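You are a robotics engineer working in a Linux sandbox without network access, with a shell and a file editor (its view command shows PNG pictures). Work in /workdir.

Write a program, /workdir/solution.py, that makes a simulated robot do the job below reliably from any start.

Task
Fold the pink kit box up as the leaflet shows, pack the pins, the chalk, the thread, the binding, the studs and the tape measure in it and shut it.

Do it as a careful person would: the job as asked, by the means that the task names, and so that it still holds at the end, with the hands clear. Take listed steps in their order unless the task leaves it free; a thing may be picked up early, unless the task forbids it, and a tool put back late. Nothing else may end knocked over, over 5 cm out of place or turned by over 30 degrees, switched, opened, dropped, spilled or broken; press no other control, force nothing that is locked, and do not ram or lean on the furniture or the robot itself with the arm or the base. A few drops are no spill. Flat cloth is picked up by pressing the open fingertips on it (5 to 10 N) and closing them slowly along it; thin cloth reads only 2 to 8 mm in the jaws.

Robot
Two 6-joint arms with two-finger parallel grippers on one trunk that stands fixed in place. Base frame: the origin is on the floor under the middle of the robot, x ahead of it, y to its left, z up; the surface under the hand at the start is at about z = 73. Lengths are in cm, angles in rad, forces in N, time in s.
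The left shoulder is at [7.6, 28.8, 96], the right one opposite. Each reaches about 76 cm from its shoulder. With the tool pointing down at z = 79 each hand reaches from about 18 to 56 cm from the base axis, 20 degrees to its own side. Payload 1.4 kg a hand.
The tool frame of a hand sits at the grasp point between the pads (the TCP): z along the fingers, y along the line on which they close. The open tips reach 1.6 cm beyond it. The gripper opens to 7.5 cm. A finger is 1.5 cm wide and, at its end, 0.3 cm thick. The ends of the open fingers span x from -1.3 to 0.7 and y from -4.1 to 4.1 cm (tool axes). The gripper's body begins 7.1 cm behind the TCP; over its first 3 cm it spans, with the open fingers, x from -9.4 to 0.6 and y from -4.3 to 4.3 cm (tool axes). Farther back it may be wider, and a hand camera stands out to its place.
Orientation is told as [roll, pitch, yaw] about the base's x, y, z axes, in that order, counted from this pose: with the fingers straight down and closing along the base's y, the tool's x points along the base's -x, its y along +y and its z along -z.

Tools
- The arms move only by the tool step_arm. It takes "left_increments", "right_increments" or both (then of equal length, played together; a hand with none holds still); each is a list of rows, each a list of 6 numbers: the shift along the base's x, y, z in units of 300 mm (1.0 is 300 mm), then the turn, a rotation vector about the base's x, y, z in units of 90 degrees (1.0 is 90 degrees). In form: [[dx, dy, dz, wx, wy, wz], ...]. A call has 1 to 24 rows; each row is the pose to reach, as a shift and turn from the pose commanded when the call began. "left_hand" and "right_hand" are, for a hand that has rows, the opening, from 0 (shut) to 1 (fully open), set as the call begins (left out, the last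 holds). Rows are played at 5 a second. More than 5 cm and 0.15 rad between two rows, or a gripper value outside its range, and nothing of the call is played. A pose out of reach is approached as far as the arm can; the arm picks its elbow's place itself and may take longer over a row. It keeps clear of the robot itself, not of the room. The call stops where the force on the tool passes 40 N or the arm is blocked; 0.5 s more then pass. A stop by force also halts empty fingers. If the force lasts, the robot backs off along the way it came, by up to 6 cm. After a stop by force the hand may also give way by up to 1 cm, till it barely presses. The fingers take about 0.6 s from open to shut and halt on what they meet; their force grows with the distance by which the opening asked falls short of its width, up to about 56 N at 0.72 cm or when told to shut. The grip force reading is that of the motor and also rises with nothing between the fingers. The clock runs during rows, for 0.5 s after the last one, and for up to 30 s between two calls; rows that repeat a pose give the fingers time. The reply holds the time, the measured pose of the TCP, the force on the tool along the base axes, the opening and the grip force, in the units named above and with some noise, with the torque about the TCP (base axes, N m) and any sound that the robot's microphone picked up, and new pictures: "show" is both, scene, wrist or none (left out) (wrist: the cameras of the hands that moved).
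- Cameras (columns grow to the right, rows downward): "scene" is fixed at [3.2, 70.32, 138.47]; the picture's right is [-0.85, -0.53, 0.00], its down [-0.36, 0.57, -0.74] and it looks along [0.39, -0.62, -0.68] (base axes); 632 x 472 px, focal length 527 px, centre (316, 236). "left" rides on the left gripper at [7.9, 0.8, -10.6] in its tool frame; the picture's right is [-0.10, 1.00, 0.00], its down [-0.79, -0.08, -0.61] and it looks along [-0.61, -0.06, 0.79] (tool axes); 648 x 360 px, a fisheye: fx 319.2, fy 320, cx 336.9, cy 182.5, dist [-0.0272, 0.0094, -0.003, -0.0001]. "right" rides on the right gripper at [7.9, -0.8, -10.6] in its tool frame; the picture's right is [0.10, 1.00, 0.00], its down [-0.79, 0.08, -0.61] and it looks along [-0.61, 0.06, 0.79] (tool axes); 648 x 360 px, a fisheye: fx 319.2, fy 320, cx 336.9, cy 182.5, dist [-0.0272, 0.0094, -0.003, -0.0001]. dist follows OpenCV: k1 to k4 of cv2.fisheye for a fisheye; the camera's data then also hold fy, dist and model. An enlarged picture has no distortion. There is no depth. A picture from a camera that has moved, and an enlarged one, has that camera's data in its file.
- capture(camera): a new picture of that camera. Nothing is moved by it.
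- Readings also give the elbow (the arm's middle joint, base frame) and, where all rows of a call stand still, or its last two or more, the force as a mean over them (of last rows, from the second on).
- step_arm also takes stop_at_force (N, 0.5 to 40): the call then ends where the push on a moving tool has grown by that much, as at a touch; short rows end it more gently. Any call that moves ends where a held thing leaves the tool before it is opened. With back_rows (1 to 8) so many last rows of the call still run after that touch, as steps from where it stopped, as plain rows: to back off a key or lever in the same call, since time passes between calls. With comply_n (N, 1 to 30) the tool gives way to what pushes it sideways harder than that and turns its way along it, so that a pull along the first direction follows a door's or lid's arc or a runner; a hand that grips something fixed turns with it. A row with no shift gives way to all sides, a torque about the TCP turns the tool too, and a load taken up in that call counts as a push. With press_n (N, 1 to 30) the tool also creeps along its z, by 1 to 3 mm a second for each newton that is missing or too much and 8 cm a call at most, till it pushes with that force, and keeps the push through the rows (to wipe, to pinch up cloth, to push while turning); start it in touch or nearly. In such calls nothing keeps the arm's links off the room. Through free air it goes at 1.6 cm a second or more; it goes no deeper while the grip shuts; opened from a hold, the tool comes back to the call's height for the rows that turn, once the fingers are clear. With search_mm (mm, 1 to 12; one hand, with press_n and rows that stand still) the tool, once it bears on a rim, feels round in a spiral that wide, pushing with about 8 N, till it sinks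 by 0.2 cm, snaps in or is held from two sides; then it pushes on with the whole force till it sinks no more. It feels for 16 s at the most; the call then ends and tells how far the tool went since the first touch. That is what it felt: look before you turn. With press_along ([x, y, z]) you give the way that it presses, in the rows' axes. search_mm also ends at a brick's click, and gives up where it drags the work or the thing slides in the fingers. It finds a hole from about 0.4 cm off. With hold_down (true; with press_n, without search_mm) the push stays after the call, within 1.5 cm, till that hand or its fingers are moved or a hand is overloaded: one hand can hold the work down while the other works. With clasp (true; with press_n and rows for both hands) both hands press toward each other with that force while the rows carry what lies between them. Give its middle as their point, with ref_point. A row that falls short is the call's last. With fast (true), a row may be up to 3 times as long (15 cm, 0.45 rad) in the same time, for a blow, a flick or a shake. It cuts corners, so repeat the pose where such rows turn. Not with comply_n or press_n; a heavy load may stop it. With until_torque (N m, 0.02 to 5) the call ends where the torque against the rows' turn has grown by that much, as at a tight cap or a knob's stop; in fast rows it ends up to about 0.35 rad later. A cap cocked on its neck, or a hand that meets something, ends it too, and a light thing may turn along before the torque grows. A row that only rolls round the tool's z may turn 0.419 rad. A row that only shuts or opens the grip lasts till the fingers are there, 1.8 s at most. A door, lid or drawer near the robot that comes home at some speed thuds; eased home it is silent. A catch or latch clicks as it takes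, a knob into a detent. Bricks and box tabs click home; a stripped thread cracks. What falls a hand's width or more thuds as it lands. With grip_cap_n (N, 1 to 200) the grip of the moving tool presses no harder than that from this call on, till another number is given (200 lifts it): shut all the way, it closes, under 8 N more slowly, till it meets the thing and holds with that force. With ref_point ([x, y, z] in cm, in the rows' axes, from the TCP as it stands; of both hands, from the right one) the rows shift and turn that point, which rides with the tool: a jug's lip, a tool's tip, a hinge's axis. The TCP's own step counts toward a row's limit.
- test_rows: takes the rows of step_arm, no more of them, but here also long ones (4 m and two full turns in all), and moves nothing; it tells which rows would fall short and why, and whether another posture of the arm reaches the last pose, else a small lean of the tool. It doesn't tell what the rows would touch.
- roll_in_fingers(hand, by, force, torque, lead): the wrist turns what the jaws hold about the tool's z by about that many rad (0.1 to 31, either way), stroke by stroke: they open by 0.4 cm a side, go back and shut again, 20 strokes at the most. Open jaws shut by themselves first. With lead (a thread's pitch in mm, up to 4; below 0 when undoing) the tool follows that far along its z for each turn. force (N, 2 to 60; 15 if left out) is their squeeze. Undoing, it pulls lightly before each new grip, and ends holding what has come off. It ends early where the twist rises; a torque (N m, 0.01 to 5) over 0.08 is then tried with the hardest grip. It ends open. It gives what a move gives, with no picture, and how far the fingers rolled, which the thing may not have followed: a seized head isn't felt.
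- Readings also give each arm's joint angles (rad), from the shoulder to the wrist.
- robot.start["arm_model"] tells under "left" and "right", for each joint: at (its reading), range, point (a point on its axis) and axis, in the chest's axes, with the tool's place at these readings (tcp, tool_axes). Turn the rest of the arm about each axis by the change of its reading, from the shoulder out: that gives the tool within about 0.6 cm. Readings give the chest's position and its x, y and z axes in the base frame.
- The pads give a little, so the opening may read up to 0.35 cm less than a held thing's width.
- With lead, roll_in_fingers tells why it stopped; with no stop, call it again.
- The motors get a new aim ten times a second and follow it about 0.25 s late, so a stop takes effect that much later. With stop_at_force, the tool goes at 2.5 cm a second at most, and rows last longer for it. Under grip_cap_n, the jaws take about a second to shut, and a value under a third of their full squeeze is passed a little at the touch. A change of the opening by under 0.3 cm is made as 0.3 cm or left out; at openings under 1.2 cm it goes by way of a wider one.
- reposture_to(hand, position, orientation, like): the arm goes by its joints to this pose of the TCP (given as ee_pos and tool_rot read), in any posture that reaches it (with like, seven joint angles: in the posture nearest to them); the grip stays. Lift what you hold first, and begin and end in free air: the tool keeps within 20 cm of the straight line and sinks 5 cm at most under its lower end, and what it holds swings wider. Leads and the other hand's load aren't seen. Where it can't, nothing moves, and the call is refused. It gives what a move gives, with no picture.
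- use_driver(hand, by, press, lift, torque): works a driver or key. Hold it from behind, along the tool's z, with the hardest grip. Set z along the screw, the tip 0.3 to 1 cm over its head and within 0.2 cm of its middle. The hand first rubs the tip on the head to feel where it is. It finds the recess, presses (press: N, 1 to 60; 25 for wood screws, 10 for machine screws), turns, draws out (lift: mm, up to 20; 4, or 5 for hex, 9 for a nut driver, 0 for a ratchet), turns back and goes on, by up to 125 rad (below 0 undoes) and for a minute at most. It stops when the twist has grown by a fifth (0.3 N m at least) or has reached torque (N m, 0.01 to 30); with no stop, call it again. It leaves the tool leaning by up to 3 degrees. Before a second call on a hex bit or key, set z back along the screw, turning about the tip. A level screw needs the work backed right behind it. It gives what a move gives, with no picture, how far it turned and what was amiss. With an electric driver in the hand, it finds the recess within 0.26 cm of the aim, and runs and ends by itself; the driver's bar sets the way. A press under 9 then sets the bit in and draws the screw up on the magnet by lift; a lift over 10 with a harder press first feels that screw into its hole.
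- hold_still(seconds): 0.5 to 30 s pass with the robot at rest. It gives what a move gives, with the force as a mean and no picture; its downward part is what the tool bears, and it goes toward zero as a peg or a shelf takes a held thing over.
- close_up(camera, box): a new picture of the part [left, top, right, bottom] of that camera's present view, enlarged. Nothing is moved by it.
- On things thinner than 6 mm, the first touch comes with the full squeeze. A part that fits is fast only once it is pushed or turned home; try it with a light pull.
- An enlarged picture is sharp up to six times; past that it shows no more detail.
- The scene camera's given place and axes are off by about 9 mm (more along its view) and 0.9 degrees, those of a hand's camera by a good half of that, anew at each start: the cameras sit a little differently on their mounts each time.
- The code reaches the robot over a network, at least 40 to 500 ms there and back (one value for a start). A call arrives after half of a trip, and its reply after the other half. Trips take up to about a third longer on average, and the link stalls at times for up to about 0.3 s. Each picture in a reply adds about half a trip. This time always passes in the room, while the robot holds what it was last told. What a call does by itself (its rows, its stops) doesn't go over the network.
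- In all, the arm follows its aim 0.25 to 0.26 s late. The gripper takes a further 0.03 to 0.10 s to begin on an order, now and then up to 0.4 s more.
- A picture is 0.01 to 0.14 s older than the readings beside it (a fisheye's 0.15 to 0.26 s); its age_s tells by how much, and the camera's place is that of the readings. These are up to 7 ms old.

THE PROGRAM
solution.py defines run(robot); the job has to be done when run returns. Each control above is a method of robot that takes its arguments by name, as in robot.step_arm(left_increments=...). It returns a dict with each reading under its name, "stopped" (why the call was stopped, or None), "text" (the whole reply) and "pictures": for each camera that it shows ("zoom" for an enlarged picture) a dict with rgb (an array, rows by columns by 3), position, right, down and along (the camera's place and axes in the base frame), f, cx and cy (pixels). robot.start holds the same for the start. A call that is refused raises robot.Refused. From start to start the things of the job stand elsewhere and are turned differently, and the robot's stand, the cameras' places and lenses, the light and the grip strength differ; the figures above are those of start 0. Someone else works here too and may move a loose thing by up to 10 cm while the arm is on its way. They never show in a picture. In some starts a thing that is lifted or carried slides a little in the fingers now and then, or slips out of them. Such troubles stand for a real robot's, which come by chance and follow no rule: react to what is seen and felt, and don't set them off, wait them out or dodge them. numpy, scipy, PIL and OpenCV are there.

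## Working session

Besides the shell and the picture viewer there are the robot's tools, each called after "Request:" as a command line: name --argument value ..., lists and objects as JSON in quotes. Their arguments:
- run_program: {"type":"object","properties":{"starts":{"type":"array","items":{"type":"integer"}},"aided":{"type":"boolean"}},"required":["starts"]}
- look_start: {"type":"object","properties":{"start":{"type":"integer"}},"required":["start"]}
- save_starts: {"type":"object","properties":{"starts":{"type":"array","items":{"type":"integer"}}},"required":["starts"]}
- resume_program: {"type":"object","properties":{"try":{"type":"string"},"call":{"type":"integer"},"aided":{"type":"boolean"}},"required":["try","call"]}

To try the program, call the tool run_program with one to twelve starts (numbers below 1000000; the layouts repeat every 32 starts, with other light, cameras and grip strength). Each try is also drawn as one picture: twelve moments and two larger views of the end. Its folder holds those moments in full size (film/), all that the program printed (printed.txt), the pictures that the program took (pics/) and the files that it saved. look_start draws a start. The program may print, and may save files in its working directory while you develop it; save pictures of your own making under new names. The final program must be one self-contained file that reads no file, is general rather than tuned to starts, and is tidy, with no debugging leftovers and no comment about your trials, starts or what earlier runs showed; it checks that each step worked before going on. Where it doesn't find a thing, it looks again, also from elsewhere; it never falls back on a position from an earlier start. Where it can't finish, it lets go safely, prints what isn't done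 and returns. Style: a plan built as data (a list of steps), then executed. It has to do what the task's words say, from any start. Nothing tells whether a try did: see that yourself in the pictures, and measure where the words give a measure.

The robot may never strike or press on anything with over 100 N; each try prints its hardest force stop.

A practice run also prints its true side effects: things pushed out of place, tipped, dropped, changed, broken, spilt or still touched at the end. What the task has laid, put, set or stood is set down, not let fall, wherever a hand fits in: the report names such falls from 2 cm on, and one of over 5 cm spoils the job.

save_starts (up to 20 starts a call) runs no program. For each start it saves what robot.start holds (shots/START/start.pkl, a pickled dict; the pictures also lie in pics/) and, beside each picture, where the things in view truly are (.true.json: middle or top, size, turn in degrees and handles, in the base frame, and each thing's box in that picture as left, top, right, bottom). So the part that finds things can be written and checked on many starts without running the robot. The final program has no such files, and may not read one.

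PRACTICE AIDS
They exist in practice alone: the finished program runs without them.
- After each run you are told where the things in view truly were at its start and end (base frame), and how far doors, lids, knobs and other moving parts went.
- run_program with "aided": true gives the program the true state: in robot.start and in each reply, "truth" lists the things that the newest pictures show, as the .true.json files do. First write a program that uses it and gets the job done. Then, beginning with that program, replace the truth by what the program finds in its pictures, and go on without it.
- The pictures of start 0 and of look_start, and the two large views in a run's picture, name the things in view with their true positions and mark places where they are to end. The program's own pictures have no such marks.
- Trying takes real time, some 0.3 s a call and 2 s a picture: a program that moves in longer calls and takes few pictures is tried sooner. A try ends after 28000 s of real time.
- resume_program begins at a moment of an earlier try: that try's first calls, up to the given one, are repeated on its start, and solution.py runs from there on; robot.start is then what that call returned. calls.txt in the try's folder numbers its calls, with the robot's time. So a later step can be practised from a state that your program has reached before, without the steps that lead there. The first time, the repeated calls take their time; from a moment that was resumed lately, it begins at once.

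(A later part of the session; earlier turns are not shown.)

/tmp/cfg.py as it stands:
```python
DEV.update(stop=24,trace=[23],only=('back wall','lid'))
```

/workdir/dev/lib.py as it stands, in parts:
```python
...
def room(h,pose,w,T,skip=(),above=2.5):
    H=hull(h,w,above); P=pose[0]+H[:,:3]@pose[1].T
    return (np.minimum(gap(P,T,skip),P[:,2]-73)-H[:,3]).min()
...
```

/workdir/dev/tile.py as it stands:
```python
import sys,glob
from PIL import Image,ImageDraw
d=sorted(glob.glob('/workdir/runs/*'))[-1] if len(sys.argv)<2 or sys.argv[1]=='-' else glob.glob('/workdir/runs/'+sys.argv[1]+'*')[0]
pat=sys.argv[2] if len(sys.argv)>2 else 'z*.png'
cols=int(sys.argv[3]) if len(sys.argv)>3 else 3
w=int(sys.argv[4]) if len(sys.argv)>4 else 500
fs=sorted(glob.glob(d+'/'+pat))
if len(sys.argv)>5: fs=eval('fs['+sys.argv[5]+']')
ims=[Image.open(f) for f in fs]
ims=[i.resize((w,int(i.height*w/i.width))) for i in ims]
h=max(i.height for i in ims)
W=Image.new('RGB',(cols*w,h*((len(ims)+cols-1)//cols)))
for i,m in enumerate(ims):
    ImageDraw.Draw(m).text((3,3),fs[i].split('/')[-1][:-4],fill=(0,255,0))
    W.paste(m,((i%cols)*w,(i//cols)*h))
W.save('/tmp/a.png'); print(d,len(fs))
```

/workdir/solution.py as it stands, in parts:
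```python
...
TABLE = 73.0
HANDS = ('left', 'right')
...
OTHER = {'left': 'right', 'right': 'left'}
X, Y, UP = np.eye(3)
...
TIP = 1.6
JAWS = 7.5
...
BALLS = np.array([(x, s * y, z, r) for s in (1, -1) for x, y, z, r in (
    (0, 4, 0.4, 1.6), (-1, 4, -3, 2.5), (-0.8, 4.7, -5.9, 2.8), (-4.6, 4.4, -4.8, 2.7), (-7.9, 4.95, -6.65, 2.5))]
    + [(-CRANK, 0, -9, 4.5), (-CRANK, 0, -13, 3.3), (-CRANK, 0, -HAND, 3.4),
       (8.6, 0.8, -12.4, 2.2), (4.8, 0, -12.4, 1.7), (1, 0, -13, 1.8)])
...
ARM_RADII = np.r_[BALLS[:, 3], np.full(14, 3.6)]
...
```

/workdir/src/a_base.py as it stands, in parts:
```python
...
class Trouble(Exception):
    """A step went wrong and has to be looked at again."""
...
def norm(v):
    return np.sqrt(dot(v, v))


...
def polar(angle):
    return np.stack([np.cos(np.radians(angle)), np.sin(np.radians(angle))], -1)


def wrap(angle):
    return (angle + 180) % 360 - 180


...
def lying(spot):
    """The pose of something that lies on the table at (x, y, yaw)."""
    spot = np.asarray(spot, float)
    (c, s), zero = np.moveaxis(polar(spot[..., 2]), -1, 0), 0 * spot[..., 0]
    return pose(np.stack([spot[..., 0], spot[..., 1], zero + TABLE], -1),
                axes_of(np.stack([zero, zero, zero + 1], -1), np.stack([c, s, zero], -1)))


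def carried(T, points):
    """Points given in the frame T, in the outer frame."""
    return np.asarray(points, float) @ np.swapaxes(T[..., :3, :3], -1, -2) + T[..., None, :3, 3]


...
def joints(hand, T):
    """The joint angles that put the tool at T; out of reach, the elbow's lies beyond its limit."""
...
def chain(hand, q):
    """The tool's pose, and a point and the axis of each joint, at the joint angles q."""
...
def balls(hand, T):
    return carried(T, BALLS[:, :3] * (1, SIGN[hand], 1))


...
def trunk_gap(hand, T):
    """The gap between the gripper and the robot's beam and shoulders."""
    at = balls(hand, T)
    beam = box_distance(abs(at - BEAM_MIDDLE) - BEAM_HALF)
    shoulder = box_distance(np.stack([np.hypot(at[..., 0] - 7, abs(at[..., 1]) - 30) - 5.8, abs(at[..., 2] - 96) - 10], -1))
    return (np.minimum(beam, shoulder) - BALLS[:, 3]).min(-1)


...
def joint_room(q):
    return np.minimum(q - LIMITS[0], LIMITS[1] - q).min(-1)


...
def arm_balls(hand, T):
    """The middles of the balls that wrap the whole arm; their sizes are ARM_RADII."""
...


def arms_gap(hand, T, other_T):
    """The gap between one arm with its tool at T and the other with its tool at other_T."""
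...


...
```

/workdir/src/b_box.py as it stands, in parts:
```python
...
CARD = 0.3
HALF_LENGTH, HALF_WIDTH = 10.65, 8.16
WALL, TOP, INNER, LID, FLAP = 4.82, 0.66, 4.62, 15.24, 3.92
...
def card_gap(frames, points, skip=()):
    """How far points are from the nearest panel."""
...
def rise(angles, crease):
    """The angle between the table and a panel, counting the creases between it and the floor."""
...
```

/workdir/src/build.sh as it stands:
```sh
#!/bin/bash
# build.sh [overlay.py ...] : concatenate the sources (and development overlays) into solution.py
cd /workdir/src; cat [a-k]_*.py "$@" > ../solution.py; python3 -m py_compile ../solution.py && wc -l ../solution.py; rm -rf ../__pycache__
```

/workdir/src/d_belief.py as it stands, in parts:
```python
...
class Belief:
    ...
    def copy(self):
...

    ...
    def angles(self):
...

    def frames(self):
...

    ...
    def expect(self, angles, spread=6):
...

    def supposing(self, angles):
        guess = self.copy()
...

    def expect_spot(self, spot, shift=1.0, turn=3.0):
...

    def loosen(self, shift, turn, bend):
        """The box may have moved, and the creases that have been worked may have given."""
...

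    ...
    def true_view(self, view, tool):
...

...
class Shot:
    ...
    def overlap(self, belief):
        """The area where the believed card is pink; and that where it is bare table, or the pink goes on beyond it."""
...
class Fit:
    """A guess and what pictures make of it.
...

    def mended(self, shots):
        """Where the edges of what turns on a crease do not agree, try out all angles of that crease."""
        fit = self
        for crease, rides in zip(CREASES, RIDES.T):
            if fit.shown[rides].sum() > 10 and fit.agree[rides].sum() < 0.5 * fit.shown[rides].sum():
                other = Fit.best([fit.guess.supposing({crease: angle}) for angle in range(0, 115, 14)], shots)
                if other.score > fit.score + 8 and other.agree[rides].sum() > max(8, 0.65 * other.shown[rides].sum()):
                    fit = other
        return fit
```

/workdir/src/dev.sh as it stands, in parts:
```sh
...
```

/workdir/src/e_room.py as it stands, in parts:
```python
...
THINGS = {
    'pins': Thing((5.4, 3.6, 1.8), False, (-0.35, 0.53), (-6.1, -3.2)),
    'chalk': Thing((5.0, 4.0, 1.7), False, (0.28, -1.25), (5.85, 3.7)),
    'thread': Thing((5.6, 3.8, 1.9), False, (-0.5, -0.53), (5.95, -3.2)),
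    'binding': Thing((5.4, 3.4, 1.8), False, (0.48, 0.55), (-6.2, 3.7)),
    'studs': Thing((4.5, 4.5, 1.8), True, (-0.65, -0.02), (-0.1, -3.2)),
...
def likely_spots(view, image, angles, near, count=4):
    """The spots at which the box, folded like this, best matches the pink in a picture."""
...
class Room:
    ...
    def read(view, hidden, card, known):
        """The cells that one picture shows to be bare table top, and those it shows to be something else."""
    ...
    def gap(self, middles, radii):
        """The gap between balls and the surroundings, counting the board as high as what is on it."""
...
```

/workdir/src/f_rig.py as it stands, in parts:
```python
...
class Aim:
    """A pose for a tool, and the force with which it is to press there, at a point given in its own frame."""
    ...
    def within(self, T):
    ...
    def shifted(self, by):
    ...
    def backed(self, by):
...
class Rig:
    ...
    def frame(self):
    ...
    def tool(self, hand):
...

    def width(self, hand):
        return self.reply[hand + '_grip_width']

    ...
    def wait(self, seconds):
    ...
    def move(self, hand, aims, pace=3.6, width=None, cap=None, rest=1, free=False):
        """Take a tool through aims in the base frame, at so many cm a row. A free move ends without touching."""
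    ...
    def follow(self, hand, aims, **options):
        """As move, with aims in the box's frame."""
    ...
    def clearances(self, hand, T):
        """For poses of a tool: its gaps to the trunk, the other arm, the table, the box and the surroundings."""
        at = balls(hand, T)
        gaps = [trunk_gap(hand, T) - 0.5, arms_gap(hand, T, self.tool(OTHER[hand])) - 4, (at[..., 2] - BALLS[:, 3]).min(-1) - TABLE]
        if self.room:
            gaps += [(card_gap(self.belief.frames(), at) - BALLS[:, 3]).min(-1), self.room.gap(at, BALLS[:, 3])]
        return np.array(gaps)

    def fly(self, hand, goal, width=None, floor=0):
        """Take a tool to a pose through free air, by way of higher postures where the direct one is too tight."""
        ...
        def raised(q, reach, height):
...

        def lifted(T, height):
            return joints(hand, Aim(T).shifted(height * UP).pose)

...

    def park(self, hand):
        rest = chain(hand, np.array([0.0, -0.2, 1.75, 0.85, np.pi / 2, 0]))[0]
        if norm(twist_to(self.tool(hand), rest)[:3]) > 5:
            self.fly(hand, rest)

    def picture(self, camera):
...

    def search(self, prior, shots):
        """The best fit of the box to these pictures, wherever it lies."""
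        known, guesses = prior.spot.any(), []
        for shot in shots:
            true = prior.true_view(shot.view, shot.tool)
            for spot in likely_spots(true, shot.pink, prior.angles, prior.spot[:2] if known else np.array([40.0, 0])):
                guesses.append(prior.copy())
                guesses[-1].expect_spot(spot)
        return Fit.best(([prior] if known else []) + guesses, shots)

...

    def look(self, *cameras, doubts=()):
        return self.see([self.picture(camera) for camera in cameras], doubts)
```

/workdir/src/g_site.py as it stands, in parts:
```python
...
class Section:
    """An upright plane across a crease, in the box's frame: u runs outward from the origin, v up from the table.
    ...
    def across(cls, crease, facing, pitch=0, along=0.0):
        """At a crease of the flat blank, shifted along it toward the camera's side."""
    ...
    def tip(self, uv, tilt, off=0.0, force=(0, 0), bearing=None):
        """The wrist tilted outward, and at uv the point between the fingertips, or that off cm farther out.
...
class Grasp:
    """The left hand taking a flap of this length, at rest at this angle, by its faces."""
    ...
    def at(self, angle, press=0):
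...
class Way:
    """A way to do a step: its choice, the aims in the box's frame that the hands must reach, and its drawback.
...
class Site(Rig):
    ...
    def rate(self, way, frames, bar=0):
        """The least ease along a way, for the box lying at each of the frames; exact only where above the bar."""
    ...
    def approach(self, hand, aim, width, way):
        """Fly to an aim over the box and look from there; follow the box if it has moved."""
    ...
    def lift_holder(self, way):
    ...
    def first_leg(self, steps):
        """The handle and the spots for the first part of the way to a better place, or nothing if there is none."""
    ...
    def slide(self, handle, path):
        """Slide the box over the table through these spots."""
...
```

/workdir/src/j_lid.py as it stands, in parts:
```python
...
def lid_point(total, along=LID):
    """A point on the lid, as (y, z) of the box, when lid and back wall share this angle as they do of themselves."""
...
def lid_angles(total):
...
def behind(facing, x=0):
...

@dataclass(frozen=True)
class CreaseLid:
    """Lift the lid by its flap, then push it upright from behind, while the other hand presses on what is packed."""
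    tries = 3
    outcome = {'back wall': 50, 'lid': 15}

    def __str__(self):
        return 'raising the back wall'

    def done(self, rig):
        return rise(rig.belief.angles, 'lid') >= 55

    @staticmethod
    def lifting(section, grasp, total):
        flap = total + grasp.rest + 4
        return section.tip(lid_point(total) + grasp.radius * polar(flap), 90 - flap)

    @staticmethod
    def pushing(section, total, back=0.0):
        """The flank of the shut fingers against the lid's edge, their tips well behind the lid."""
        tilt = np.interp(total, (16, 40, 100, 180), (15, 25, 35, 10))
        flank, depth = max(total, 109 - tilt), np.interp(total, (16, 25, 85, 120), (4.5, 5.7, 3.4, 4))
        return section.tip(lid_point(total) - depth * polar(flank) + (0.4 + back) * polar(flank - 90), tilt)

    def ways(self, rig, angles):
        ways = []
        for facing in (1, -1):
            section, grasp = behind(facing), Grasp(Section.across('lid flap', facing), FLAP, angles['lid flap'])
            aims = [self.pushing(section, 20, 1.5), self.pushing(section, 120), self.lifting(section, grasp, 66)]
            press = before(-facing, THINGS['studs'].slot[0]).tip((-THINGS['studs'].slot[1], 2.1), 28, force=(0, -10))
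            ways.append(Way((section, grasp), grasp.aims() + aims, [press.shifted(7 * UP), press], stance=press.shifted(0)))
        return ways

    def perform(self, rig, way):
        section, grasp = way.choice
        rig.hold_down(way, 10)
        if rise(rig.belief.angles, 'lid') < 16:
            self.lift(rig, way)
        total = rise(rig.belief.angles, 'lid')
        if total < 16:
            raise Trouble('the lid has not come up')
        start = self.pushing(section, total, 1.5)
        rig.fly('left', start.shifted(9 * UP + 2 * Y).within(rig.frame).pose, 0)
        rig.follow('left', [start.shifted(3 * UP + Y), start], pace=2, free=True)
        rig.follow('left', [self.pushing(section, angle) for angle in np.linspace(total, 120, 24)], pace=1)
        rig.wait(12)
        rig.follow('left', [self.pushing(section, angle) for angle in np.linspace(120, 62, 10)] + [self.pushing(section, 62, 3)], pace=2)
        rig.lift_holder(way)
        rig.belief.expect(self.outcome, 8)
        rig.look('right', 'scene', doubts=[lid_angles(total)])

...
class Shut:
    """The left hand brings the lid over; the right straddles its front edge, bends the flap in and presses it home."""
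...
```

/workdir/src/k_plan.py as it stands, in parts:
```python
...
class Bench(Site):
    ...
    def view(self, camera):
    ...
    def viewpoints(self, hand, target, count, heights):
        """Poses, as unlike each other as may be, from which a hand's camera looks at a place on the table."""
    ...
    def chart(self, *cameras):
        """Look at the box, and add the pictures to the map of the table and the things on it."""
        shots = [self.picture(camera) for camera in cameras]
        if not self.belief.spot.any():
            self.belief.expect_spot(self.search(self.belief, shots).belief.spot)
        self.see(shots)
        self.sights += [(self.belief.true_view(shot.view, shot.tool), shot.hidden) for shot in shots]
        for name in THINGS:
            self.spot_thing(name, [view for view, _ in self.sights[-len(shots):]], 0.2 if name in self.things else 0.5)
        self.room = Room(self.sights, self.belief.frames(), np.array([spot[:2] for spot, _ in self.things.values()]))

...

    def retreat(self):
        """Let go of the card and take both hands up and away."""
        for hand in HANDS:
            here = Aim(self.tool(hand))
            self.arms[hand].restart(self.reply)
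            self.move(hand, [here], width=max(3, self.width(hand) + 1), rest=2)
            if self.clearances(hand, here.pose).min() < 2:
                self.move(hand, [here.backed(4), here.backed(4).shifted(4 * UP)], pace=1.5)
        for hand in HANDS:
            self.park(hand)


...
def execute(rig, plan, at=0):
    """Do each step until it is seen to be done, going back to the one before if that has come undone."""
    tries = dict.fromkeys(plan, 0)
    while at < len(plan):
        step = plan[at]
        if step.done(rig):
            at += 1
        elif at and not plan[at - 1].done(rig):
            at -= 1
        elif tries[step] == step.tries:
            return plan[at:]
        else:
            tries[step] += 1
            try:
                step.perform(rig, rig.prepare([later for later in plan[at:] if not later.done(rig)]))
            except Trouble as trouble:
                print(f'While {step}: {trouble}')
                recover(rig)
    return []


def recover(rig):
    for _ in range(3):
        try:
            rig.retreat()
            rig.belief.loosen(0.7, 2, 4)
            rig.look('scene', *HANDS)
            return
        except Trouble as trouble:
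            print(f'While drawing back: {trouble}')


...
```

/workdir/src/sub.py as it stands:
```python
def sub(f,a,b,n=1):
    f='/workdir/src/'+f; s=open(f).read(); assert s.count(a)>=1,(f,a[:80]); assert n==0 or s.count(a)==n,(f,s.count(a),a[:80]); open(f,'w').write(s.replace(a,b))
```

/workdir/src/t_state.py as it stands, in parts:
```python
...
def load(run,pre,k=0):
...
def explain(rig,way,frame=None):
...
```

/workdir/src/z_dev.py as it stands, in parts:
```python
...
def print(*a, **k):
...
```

```bash
cd /workdir/src; python3 - <<'E'
exec(open('sub.py').read())
sub('d_belief.py','''    def mended(self, shots):''','''    def holds(self, share, cover, points=0):
        return self.share >= share and self.cover >= cover and self.agree.sum() >= points

    def mended(self, shots):''')
sub('d_belief.py','''                if other.score > fit.score + 8 and other.agree[rides].sum() > max(8, 0.65 * other.shown[rides].sum()):''',
'''                agreeing = other.agree[rides].sum() > max(8, 0.65 * other.shown[rides].sum())
                if agreeing and other.score > fit.score + 8 and other.holds(0.6, 0.88):''')
s=open('f_rig.py').read()
a=s.index('    def search(self, prior, shots):'); b=s.index('    def look(self')
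s=s[:a]+'''    @staticmethod
    def search(priors, shots):
        """The best fit of the box to these pictures, wherever it lies, if it is folded as in one of the priors."""
        guesses = []
        for prior, shot in product(priors, shots):
            near = prior.spot[:2] if prior.spot.any() else np.array([40.0, 0])
            for spot in likely_spots(prior.true_view(shot.view, shot.tool), shot.pink, prior.angles, near):
                guesses.append(prior.copy())
                guesses[-1].expect_spot(spot)
        return Fit.best(sorted(guesses, key=lambda guess: sum(shot.overlap(guess) for shot in shots) @ (-1, 1))[:8], shots)

    def see(self, shots, doubts=()):
        """Measure the box, also trying out other angles (doubts) for some creases. Return how far it had shifted."""
        before = self.belief.copy()
        before.loosen(0.15, 0.4, 1.5)
        guesses = [before] + [before.supposing(doubt) for doubt in doubts]
        fit = Fit.best(guesses, shots).mended(shots)
        if not fit.holds(0.65, 0.85):
            shots = [self.picture('scene')] + [shot for shot in shots if shot.view.camera != 'scene']
            for guess in guesses:
                guess.loosen(0.5, 1.5, 3)
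            fit = Fit.best(guesses, shots).mended(shots)
        if not fit.holds(0.65, 0.85):
            found = self.search(guesses, shots).mended(shots)
            fit = found if found.holds(0.6, 0.88, 100) and found.score > fit.score else fit
        if not fit.holds(0.5, 0.82):
            raise Trouble('the box is not to be made out')
        self.belief = fit.belief
        return norm(self.belief.spot[:2] - before.spot[:2]) + 0.25 * abs(wrap(self.belief.spot[2] - before.spot[2]))

'''+s[b:]
open('f_rig.py','w').write(s)
sub('k_plan.py','self.search(self.belief, shots)','self.search([self.belief], shots)')
sub('f_rig.py','''        at = balls(hand, T)
        gaps = [trunk_gap(hand, T) - 0.5, arms_gap(hand, T, self.tool(OTHER[hand])) - 4, (at[..., 2] - BALLS[:, 3]).min(-1) - TABLE]
        if self.room:
            gaps += [(card_gap(self.belief.frames(), at) - BALLS[:, 3]).min(-1), self.room.gap(at, BALLS[:, 3])]''',
'''        at = arm_balls(hand, T)
        gaps = [trunk_gap(hand, T) - 0.5, arms_gap(hand, T, self.tool(OTHER[hand])) - 4, (at[..., 2] - ARM_RADII).min(-1) - TABLE]
        if self.room:
            gaps += [(card_gap(self.belief.frames(), at) - ARM_RADII).min(-1), self.room.gap(balls(hand, T), BALLS[:, 3])]''')
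s=open('f_rig.py').read()
a=s.index('        def lifted(T, height):'); b=s.index('    def park(self')
s=s[:a]+'''        def lifted(height, back=0):
            return [joints(hand, Aim(T).backed(back).shifted(height * UP).pose) for T in (self.tool(hand), goal)]

        highs = (30, 86), (30, 93), (24, 93), (24, 102), (30, 106)
        detours = [[], lifted(4), lifted(9), lifted(2, 8)] + [[raised((start + end) / 2, *high)] for high in highs]
        detours += [[first, raised(first, *high), raised(last, *high), last] for first, last in (lifted(3), lifted(2, 8)) for high in highs]
        best = None
        for detour in detours:
            stops = [start, *detour, end]
            q = np.concatenate([np.linspace(a, b, int(abs(b - a).max() / 0.07) + 2)[1:] for a, b in zip(stops, stops[1:])])
            path = chain(hand, np.r_[[start], q])[0]
            gaps = self.clearances(hand, path)
            gaps[2] -= floor
            ends = gaps[:, [0, -1], None] - 0.3
            away = norm(path[:, :3, 3] - path[[0, -1], None, :3, 3])
            wanted = np.maximum(np.minimum(ends.min(1), 2), np.minimum((ends + 0.3 * away).min(1), 0.5))
            spare = min((gaps - wanted).min(), 30 * joint_room(q[:-1]).min(initial=1))
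            if best is None or spare > best[0]:
                best = spare, path[1:]
            if spare >= 0:
                break
        if best[0] < -1.5:
            raise Trouble(f'no free way for the {hand} arm')
        self.move(hand, [Aim(T) for T in best[1]], width=width, rest=2, free=True)

'''+s[b:]
open('f_rig.py','w').write(s)
sub('k_plan.py','''    def retreat(self):''','''    def find_again(self):
        """Look at the box from high up with each hand in turn, and find it wherever it is and however its lid stands."""
        shots = []
        for hand in HANDS:
            self.park(OTHER[hand])
            for T in self.viewpoints(hand, self.belief.spot[:2], 2, (24, 28)):
                self.fly(hand, T, floor=15)
                shots.append(self.picture(hand))
        self.see(shots, [lid_angles(total) for total in (0, 25, 50, 75, 100)] if self.packed else [])

    def retreat(self):''')
sub('k_plan.py','''    for _ in range(3):
        try:
            rig.retreat()
            rig.belief.loosen(0.7, 2, 4)
            rig.look('scene', *HANDS)
            return''','''    for _ in range(3):
        try:
            rig.retreat()
            rig.belief.loosen(0.7, 2, 4)
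            rig.find_again()
            return''')
sub('k_plan.py','''    recover(rig)
    print('Not done''','''    with suppress(Trouble):
        rig.retreat()
    print('Not done''')
# lid
sub('j_lid.py','''        ways = []
        for facing in (1, -1):
            section, grasp = behind(facing), Grasp(Section.across('lid flap', facing), FLAP, angles['lid flap'])
            aims = [self.pushing(section, 20, 1.5), self.pushing(section, 120), self.lifting(section, grasp, 66)]
            press = before(-facing, THINGS['studs'].slot[0]).tip((-THINGS['studs'].slot[1], 2.1), 28, force=(0, -10))
            ways.append(Way((section, grasp), grasp.aims() + aims, [press.shifted(7 * UP), press], stance=press.shifted(0)))
        return ways''','''        """Only such as leave the box where it can be shut, for it is hard to move once the lid is up."""
        ways = []
        for shut in Shut().ways(rig, angles):
            section = shut.choice[0]
            grasp = Grasp(Section.across('lid flap', section.facing), FLAP, angles['lid flap'])
            aims = [self.pushing(section, 20, 1.5), self.pushing(section, 120), self.lifting(section, grasp, 66)]
            press = before(-section.facing, THINGS['studs'].slot[0]).tip((-THINGS['studs'].slot[1], 2.1), 28, force=(0, -10))
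            ways.append(Way((section, grasp), shut.left + grasp.aims() + aims, shut.right + [press.shifted(7 * UP), press],
                            stance=press.shifted(0)))
        return ways''')
E
cat > /tmp/t.py <<'E'
exec(open('/workdir/src/t_state.py').read())
rig,plan=load('071','23',0); print(rig.belief.spot)
t=time.time(); h,p=rig.first_leg(plan[23:]); print(p[-1],time.time()-t)
F=lying(p[-1])
for w in plan[23].ways(rig,rig.belief.angles):
    print(rig.rate(w,F[None]))
    if rig.rate(w,F[None])[0]>0: explain(rig,w,F)
print(chain('left', np.array([0.0, -0.2, 1.75, 0.85, np.pi / 2, 0]))[0])
E
python3 /tmp/t.py
```

```text
[  32.07    2.19 -365.78]
[  32.07   10.19 -353.78] 3.9973199367523193
[1.52]
left [29. 39. 86.] room 0.2 j 4 cmd 0.2 j 4 trunk 7.8 room 8.3 lean 0.0
left [30. 30. 79.] room 0.75 j 5 cmd 0.75 j 5 trunk 2.7 room 17.7 lean 0.0
left [31. 20. 82.] room 0.68 j 5 cmd 0.67 j 5 trunk 4.6 room 26.2 lean 0.4
left [31. 17. 80.] room 0.73 j 3 cmd 0.72 j 3 trunk 5.1 room 22.3 lean 0.8
left [29. 41. 82.] room 0.81 j 4 cmd 0.81 j 4 trunk 7.1 room 14.1 lean 0.0
left [29. 40. 76.] room 0.86 j 3 cmd 0.86 j 3 trunk 2.9 room 15.2 lean 0.0
left [29. 39. 76.] room 0.84 j 3 cmd 0.83 j 3 trunk 3.1 room 16.4 lean 0.5
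left [29. 40. 76.] room 0.9 j 3 cmd 0.9 j 3 trunk 2.7 room 14.8 lean 0.0
left [32. 14. 89.] room 0.87 j 4 cmd 0.87 j 4 trunk 10.6 room 19.1 lean 0.0
left [30. 26. 93.] room 0.15 j 4 cmd 0.15 j 4 trunk 11.7 room 24.9 lean 0.0
right [34. -1. 83.] room 0.73 j 5 cmd 0.73 j 5 trunk 10.1 room 3.6 lean 0.0
right [34.  1. 78.] room 0.74 j 5 cmd 0.74 j 5 trunk 9.1 room 0.9 lean 0.0
right [34.  4. 89.] room 0.52 j 4 cmd 0.52 j 4 trunk 16.0 room 10.3 lean 0.0
right [34.  5. 84.] room 0.85 j 4 cmd 0.88 j 4 trunk 11.6 room 7.8 lean 1.2
right [34.  3. 79.] room 0.54 j 4 cmd 0.55 j 4 trunk 9.5 room 6.3 lean 2.3
right [32.  6. 84.] room 0.98 j 4 cmd 0.98 j 4 trunk 10.1 room 7.5 lean 0.0
right [32.  6. 77.] room 1.14 j 5 cmd 1.15 j 4 trunk 7.0 room 7.0 lean 4.9
[-2.47]
[[ -0.74   0.     0.68  40.16]
 [  0.     1.    -0.    30.  ]
 [ -0.68  -0.    -0.74 107.7 ]
 [  0.     0.     0.     1.  ]]
```

```bash
cd /workdir/src; python3 - <<'E'
exec(open('sub.py').read())
sub('j_lid.py','''np.linspace(120, 62, 10)] + [self.pushing(section, 62, 3)], pace=2)
        rig.lift_holder(way)''','''np.linspace(120, 62, 10)], pace=2)
        rig.follow('left', [self.pushing(section, 62, 3), self.pushing(section, 62, 3).backed(6)], pace=2)
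        rig.lift_holder(way)''')
sub('j_lid.py','''self.pushing(section, 120), self.lifting''','''self.pushing(section, 120), self.pushing(section, 62, 3).backed(6),
                    self.lifting''')
E
./dev.sh "DEV.update(once=1,trace=[24],only=('lid','back wall'),cams=('scene','right'),zooms=36,hands=HANDS,zoomhand=['right'])" 071 23_1632
```

```text
2348 ../solution.py071_start28 state_23_1632.0.pkl call ['751', '1632.0', 's', 'hold_still']
```

Request:
resume_program --try "071_start28" --call 751 --aided true

```text
start 28: the program ran to its end; ended at 1840 s after 167 calls; force stops 0; side effects: kit box flap is still touched; picture: runs/074_start28/film.png
truly, at the start (base frame, cm): pink kit box middle [32.7, 8.0, 73.1], turned -87.0 degrees; pins middle [40.3, -15.1, 74.8], turned -32.0 degrees; pink kit box inside top [32.9, 8.1, 73.3], turned -87.0 degrees; chalk middle [42.8, -28.0, 74.7], turned -42.0 degrees; thread middle [29.7, -29.7, 74.8], turned -28.0 degrees; binding middle [37.5, -35.3, 74.8], turned -39.0 degrees; studs middle [48.1, -20.7, 74.8], turned -36.0 degrees; tape measure middle [35.2, -22.5, 74.8], turned -36.0 degrees; pink kit box front wall middle [22.2, 7.4, 73.1], turned to -0.0 degrees (shut 90.0, open 0.0); pink kit box right front ear middle [22.8, -5.6, 73.1], turned to -0.0 degrees (shut 90.0, open 0.0); small work board middle [38.9, -25.2, 73.4], turned -36.0 degrees; pink kit box right side middle [33.5, -5.0, 73.1], turned to 0.0 degrees (shut 90.0, open 0.0); pink kit box wall top middle [19.4, 7.3, 73.1], turned to -0.0 degrees (shut 90.0, open 0.0); pink kit box inner wall middle [16.7, 7.1, 73.1], turned to -0.0 degrees (shut 90.0, open 0.0); pink kit box back wall middle [43.3, 8.7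, 73.1], turned to -0.0 degrees (shut 90.0, open 0.0); pink kit box right back ear middle [44.0, -4.4, 73.1], turned to 0.0 degrees (shut 90.0, open 0.0)
truly, at the end (base frame, cm): pink kit box middle [33.2, 11.0, 73.1], turned 7.0 degrees; pins middle [27.5, 7.1, 74.2], turned 97.0 degrees; pink kit box inside top [33.1, 11.2, 73.3], turned 7.0 degrees; chalk middle [38.5, 15.6, 74.1], turned 98.0 degrees; thread middle [39.5, 8.6, 74.2], turned 97.0 degrees; binding middle [26.5, 14.0, 74.2], turned 97.0 degrees; studs middle [33.4, 8.1, 74.2], turned -58.0 degrees; tape measure middle [32.4, 15.0, 74.2], turned -58.0 degrees; pink kit box lid flap middle [33.8, 5.3, 86.7], turned to 35.9 degrees (shut 90.0, open 0.0); pink kit box lid middle [32.8, 13.5, 82.3], turned to 62.6 degrees (shut 90.0, open 0.0); pink kit box wall top middle [34.1, 3.2, 78.0], turned to 79.2 degrees (shut 90.0, open 0.0); pink kit box inner wall middle [34.1, 3.6, 75.7], turned to 99.8 degrees (shut 90.0, open 0.0); pink kit box front wall middle [34.1, 2.9, 75.6], turned to 89.5 degrees (shut 90.0, open 0.0); pink kit box back wall middle [32.1, 19.4, 75.5], turned to 82.3 degrees (shut 90.0, open 0.0); pink kit box right lid wing middle [43.0, 13.4, 81.0], turned to 93.2 degrees (shut 90.0, open 0.0); pink kit box left front ear middle [26.4, 2.3, 75.6], turned to 89.6 degrees (shut 90.0, open 0.0)
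truly, parts that move: pink kit box front wall turns from 90 (shut) to 0 (open) degrees: -0 at the start, -0 to 89.5 on the way, 89.5 at the end; pink kit box right front ear turns from 90 (shut) to 0 (open) degrees: -0 at the start, -0 to 89.6 on the way, 89.6 at the end; pink kit box right side turns from 90 (shut) to 0 (open) degrees: 0 at the start, 0 to 90.6 on the way, 90.5 at the end; pink kit box wall top turns from 90 (shut) to 0 (open) degrees: -0 at the start, -0 to 80 on the way, 79.2 at the end; pink kit box inner wall turns from 90 (shut) to 0 (open) degrees: -0 at the start, -0 to 99.8 on the way, 99.8 at the end; pink kit box back wall turns from 90 (shut) to 0 (open) degrees: -0 at the start, -0.2 to 90.5 on the way, 82.3 at the end; pink kit box right back ear turns from 90 (shut) to 0 (open) degrees: 0 at the start, 0 to 90.1 on the way, 90 at the end; pink kit box right lid wing turns from 90 (shut) to 0 (open) degrees: 93.7 at the start, 93.2 to 93.7 on the way, 93.2 at the end
stopped
cpu 10
```

```bash
cd /workdir; ./det; python3 dev/tile.py - 'z*.png' 4 480 ':' 2>&1 | tail -1
```

```text
/workdir/runs/074_start28
1633 slide ('right side', 0) [32.1 2.2 -365.8] [32.1 10.2 -353.8]
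1646 see l 0.97 (32,2,-6) e[-0.6 -0.2 0.2] lfe=86/90
1661 see ls 0.96 (32,10,6) e[-0.7 -0.2 0.5]
1663 == 23 raising the back wall ([0, 0], 1, 0) 1.4
1674 see r 0.94 (32,10,6) e[-0.7 -0. 0.4]
1683 see l 0.97 (32,10,6) e[-0.7 -0.1 0.4]
1715 see ls 0.92 (32,10,7) e[-0.7 -0.3 0.6] bw=22/0?
1751 see rs 0.95 (32,10,7) e[-0.7 -0.3 0.5] bw=42/0? l=16/13
1753 == 24 shutting the lid ([0, 0], 1, 0) 1.7
1760 see r 0.97 (32,10,6) e[-0.7 -0.2 0.4]
1762 * perf:1996 [0.7 0.1] 6.0 lf=58 l: F[2 0 1] w0.0 off[-0. -0.1 0.6] r: F[-5 -1 2] w0.0 off[0. 0. -0.1]
1764 * perf:1997 [0.7 0.1] 6.0 lf=58 l: F[0 1 1] w0.0 off[-0. -0.1 0.6] r: F[-5 -3 2] w0.0 off[0.2 0. 0. ]
1771 * perf:2000 [0.7 0.1] 6.0 bw=45 l=13 lf=58 l: F[0 1 2] w7.49 off[-0.1 -0. -0.2] r: F[-1 -1 0] w0.0 off[0.2 0. 0. ]
1778 * perf:2001 [0.7 0. ] 6.0 bw=90 l=62 lf=58 l: F[0 1 1] w7.5 off[-0. -0.4 -0.2] r: F[-1 1 0] w0.0 off[0.2 0. 0. ]
1780 * perf:2002 [0.7 0.2] 6.0 bw=90 l=63 lf=58 l: F[-1 1 0] w7.49 off[0. -0.3 -0.3] r: F[0 0 -1] w7.5 off[-0.1 -0.2 0.4]
1783 * perf:2004 [0.7 0.2] 6.0 bw=90 l=63 lf=58 l: F[-2 1 1] w7.5 off[0. -0.3 -0.3] r: F[-2 -2 -1] w7.5 off[-0.2 -0.2 0.2]
1783 see rs 0.93 (32,10,7) e[-0.7 -0.3 0.6] bw=89/90 l=64/63 lbe=88/90
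1786 * perf:2007 [0.7 0.2] 6.0 bw=90 l=68 lf=58 l: F[-1 2 2] w7.49 off[0.2 -0.2 -0.5] r: F[3 3 1] w7.5 off[-0.4 -0.5 -0.4]
1789 * perf:2010 [0.8 -0.2] 6.0 bw=90 l=65 lf=58 l: F[1 1 0] w7.49 off[0.2 -0.2 -0.5] r: F[-2 -1 0] w5.6 off[-0.2 0.1 0.2]
1790 * perf:2011 [0.8 -0.2] 6.0 bw=90 l=65 lf=58 l: F[0 0 0] w7.49 off[0.2 -0.2 -0.5] r: F[-3 -3 0] w5.6 off[-0.2 0.1 0.2]
1792 * perf:2010 [0.8 -0.2] 6.0 bw=89 l=67 lf=62 l: F[0 0 0] w7.49 off[0.2 -0.2 -0.5] r: F[4 2 1] w5.0 off[-0.1 -0.2 -0. ]
1793 * perf:2011 [0.8 -0.2] 6.0 bw=89 l=67 lf=62 l: F[0 0 -1] w7.49 off[0.1 -0.1 -0.4] r: F[3 1 1] w5.0 off[-0.1 -0.2 -0. ]
1795 * perf:2010 [0.8 -0.1] 6.0 bw=85 l=73 lf=67 l: F[0 -1 -1] w7.49 off[0.1 -0.1 -0.4] r: F[2 1 0] w4.21 off[-0.2 -0.2 -0.1]
1796 * perf:2011 [0.8 -0.1] 6.0 bw=85 l=73 lf=67 l: F[2 0 0] w7.49 off[-0. -0.1 -0.2] r: F[2 0 1] w4.21 off[-0.2 -0.2 -0.1]
1798 * perf:2010 [0.8 -0. ] 6.0 bw=85 l=73 lf=75 l: F[1 -1 -1] w7.5 off[-0. -0.1 -0.2] r: F[3 -1 1] w3.52 off[-0.2 -0.3 -0.1]
1800 * perf:2011 [0.8 0.2] 6.0 bw=85 l=73 lf=75 l: F[0 1 -1] w7.49 off[-0. 0.1 -0.2] r: F[3 1 1] w3.52 off[-0.1 -0.2 -0. ]
1801 * perf:2010 [0.9 0.5] 7.0 bw=85 l=73 lf=83 l: F[-1 0 0] w7.5 off[-0.1 0.3 -0.2] r: F[6 2 1] w3.04 off[0.1 0.1 0.3]
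1803 * perf:2011 [0.9 0.5] 7.0 bw=85 l=73 lf=83 l: F[1 0 -1] w7.5 off[-0.1 0.3 -0.2] r: F[2 -1 1] w3.03 off[0.1 0.1 0.2]
1805 * perf:2010 [0.9 0.6] 7.0 bw=86 l=78 lf=83 l: F[0 1 -1] w7.5 off[-0.1 0.3 -0.2] r: F[2 -1 1] w3.03 off[0.1 0. 0.2]
1806 * perf:2011 [0.9 0.6] 7.0 bw=86 l=78 lf=82 l: F[-1 0 -1] w7.5 off[-0. 0.3 -0.2] r: F[2 -2 0] w3.03 off[0.1 0. 0.2]
1808 * perf:2010 [1.1 0.7] 7.0 bw=86 l=79 lf=82 l: F[-1 1 0] w7.5 off[-0. 0.4 -0.2] r: F[2 -5 5] w3.07 off[0.2 0.1 1. ]
1810 * perf:2011 [1.1 0.7] 7.0 bw=86 l=79 lf=82 l: F[-1 2 -1] w7.5 off[-0. 0.4 -0.2] r: F[1 -4 5] w3.07 off[0.2 0.1 1. ]
1812 * perf:2012 [1.1 0.7] 7.0 bw=88 l=82 lf=58 l: F[-1 1 -1] w7.49 off[-0. 0.3 -0.1] r: F[-2 -3 0] w3.01 off[0.3 0.1 -0.2]
1816 * perf:2013 [1.1 0.7] 7.0 bw=90 l=87 lf=25 l: F[0 0 -1] w7.49 off[-0.1 0.2 -0.1] r: F[1 0 9] w5.1 off[0.3 0.2 0.5]
1825 * wait8 [1.1 0.7] 7.0 bw=90 l=87 lf=20 l: F[-1 2 1] w7.5 off[-0.1 0.2 -0.1]
1828 * perf:2016 [1.1 0.7] 7.0 l=87 lf=19 l: F[1 0 -1] w7.49 off[-0.1 -0.3 0.8] r: F[0 0 9] w5.11 off[0.3 0.2 0.4]
1831 * perf:2017 [1.1 0.7] 7.0 bw=82 l=63 lf=36 l: F[0 -2 0] w7.49 off[-0. -0.3 0.9] r: F[-1 0 -1] w5.11 off[0.1 0.3 -0.2]
1837 * wait5 [1.1 0.7] 7.0 bw=82 l=63 lf=36 l: F[0 0 -1] w7.49 off[-0. -0.3 0.9]
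1837 see rs 0.93 (32,11,7) e[-0.8 -0.4 0.2] bw=83/82 l=60/63 lf=42/36
stopped
cpu 10
/workdir/runs/074_start28 15
```

View /tmp/a.png

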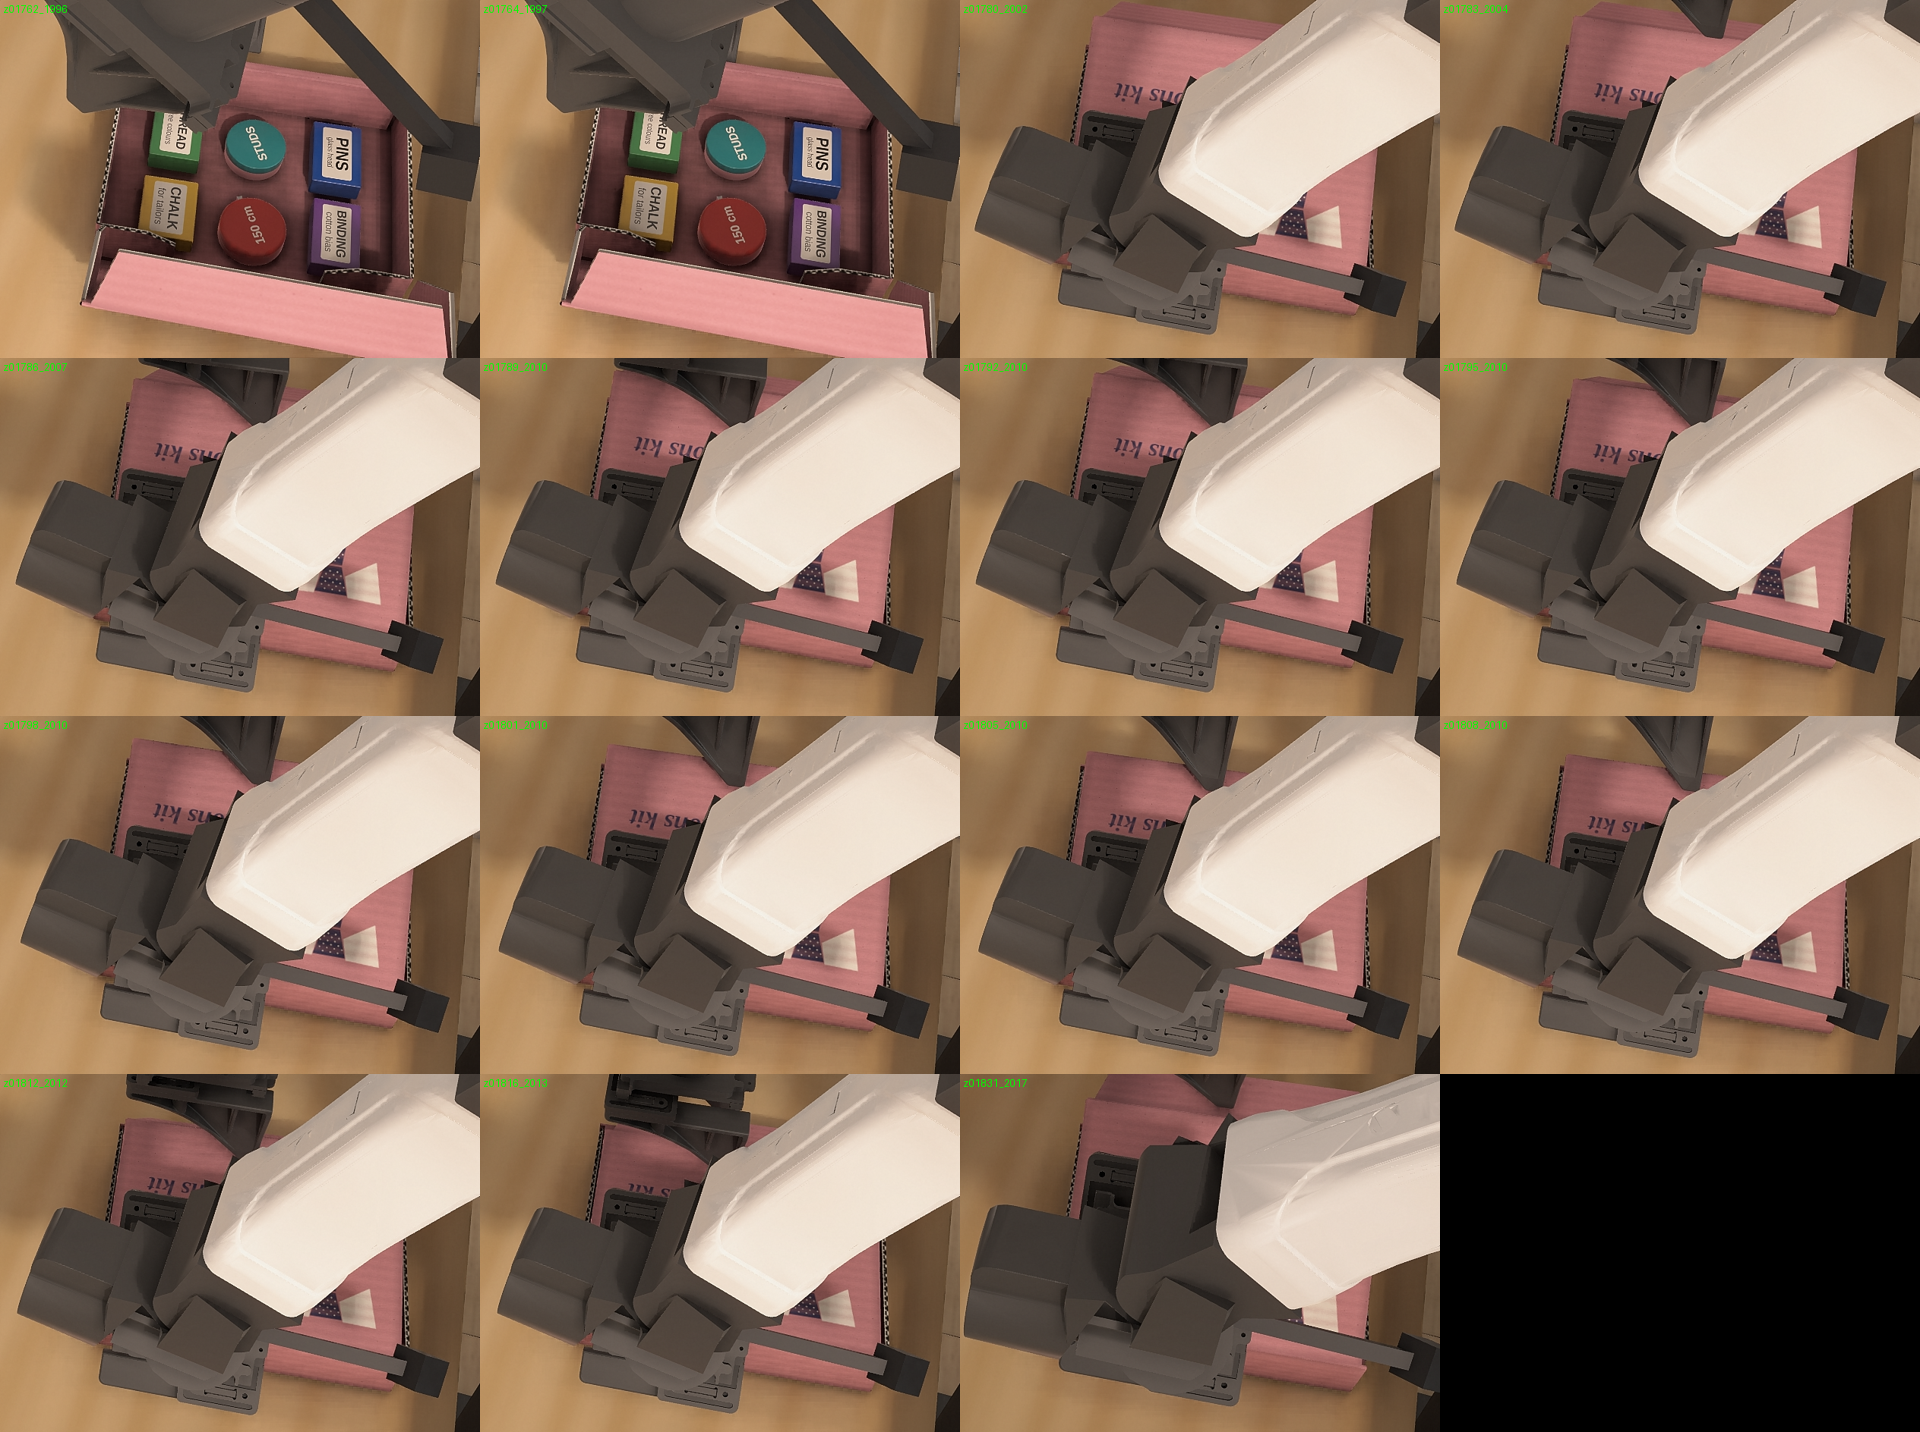

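```bash
cd /workdir/src; python3 - <<'E'
exec(open('sub.py').read())
s=open('j_lid.py').read()
a=s.index("@dataclass(frozen=True)\nclass Shut:")
s=s[:a]+'''@dataclass(frozen=True)
class Shut:
    """The left hand brings the lid over; the right straddles its front edge, bends the flap in and presses it home."""
    tries = 4
    outcome = {}
    KEPT = 153
    # The lid's and the flap's angle, and how far down the flap the outer fingertip is.
    TUCK = (66, 66, 3.4), (66, 82, 3.2), (66, 96, 3), (67, 106, 2.9), (69, 108, 2.8), (73, 108, 2.8), (78, 107, 2.7), (78, 107, 2.7)

    def __str__(self):
        return 'shutting the lid'

    def done(self, rig):
        return rise(rig.belief.angles, 'lid') > 173

    @staticmethod
    def keeping(section, total, force=0):
        """The open jaws with one tip on the lid and the other behind the back wall."""
        tip = lid_point(total, 6.3) + 0.4 * polar(total - 90)
        tilt = min(52, np.degrees(np.arccos(min(1, (8.55 - tip[0]) / JAWS)))) if total > 120 else 52
        return section.tip(tip, tilt, -JAWS / 2, force * polar(total + 90))

    @staticmethod
    def on_lid(lid, back=2.5):
        return (-HALF_WIDTH, WALL + CARD / 2) + (LID - back) * polar(90 - lid) + CARD / 2 * polar(180 - lid)

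    def pressing(self, section, lid, tilt, width):
        return section.tip(self.on_lid(lid), tilt, -width / 2)

    def straddling(self, section, lid, flap, radius):
        """One fingertip on the lid and the other on the flap: the aim and the opening."""
        tip = self.on_lid(lid, 0) + radius * polar(90 - lid - flap) + CARD / 2 * (polar(180 - lid - flap) - polar(180 - lid))
        across = tip - self.on_lid(lid)
        return section.tip(tip, -np.degrees(np.arctan2(across[1], across[0])), norm(across) / 2), norm(across)

    def ways(self, rig, angles):
        ways = []
        for facing in (1, -1):
            back, front = behind(facing), before(-facing, facing)
            left = [self.keeping(back, 50).backed(12), self.keeping(back, 50), self.keeping(back, 110, 4), self.keeping(back, self.KEPT, 4)]
            right = [front.tip((10.3, 9), 50), front.tip((8.5, 3.9), 50), self.pressing(front, 54, 15, JAWS).shifted(3 * UP),
                     self.straddling(front, *self.TUCK[3])[0], self.pressing(front, 94, 0, 5)]
            ways.append(Way((back, front), left, right))
        return ways

    def perform(self, rig, way):
        back, front = way.choice
        self.bring_over(rig, way)
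        self.tuck(rig, front)
        rig.wait(15)
        kept, pressed = self.keeping(back, self.KEPT), self.pressing(front, 91, 0, rig.width('right'))
        rig.follow('left', [kept.shifted(Y + 2 * UP), kept.shifted(4 * Y + 9 * UP)], pace=1.5)
        rig.follow('right', [pressed.shifted(3 * UP), pressed.shifted(13 * UP - 3 * Y)], pace=1.5)
        rig.wait(5)
        rig.belief.expect({'back wall': 89, 'lid': 91, 'lid flap': 86}, 4)
        rig.belief.loosen(0.5, 1, 0)
        rig.look('right', 'left', 'scene', doubts=[{'back wall': wall, 'lid': lid, 'lid flap': 50} for wall, lid in ((55, 48), (83, 62), (86, 78))])

    def bring_over(self, rig, way):
        """Push the lid over, with the right hand's fingers before the front wall so that the box does not slide."""
        back, front = way.choice
        rig.approach('right', way.right[0], 0, way)
        rig.follow('right', [front.tip((10.3, 3.9), 50)], pace=2, free=True)
        rig.follow('right', [way.right[1]], pace=0.7)
        total = min(rise(rig.belief.angles, 'lid') - 6, 130)
        rig.fly('left', self.keeping(back, total).backed(12).within(rig.frame).pose, JAWS)
        rig.follow('left', [self.keeping(back, total)], pace=1.5)
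        rig.follow('left', [self.keeping(back, angle, np.interp(angle, (65, 100), (0, 3))) for angle in np.linspace(total, self.KEPT, 24)])
        rig.follow('right', [front.tip((12.3, 5), 50), front.tip((16.3, 14), 30)], pace=2)
        rig.follow('right', [way.right[2].shifted(-6 * Y), way.right[2]], width=JAWS, free=True)
        rig.belief.expect({'back wall': 90, 'lid': self.KEPT - 90})
        rig.look('right', 'scene')

    def tuck(self, rig, front):
        """The box gives way with the left hand's tip behind it, and the right hand makes up for that and for its own lag."""
        lag = 0 * UP

        def steer(aim, width):
            give = carried(rig.local('left'), [(0, s * JAWS / 2, TIP) for s in (1, -1)])[:, 1].max() + 0.1 - HALF_WIDTH
            aim = aim.shifted(np.clip(give, 0, 2) * Y)
            rig.follow('right', [aim.shifted(lag)], pace=0.5, width=width, cap=200, rest=2)
            miss = (aim.pose - rig.local('right'))[:3, 3]
            lag[:] = np.clip(lag + 0.9 * miss, -2, 2)
            return -miss[2]

        rig.follow('right', [self.pressing(front, lid, tilt, JAWS) for lid, tilt in np.linspace((54, 15), (66, 10), 4)], pace=1.5)
        steer(*self.straddling(front, 66, min(rig.belief.angles['lid flap'], 60) - 10, 3.5))
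        for stage in self.TUCK:
            aim, width = self.straddling(front, *stage)
            too_high = steer(aim, width)
        if too_high > 0.6:
            raise Trouble('the flap has come down on the front wall')
        lag[1] /= 2
        steer(self.pressing(front, 80, 5, width), width)
        for lid in (83, 87, 91, 91):
            steer(self.pressing(front, lid, 0, width + 2), width + 2)
'''
open('j_lid.py','w').write(s)
sub('f_rig.py','''    def width(self, hand):''','''    def local(self, hand):
        """A tool's pose in the box's frame."""
        return np.linalg.inv(self.frame) @ self.tool(hand)

    def width(self, hand):''')
E
./dev.sh "DEV.update(once=1,trace=[24],only=('lid','back wall'),cams=('scene','right'),hands=HANDS)" 074 24
```

```text
2375 ../solution.py074_start28 state_24_1753.3.pkl call ['797', '1753.3', 's', 'hold_still']
```

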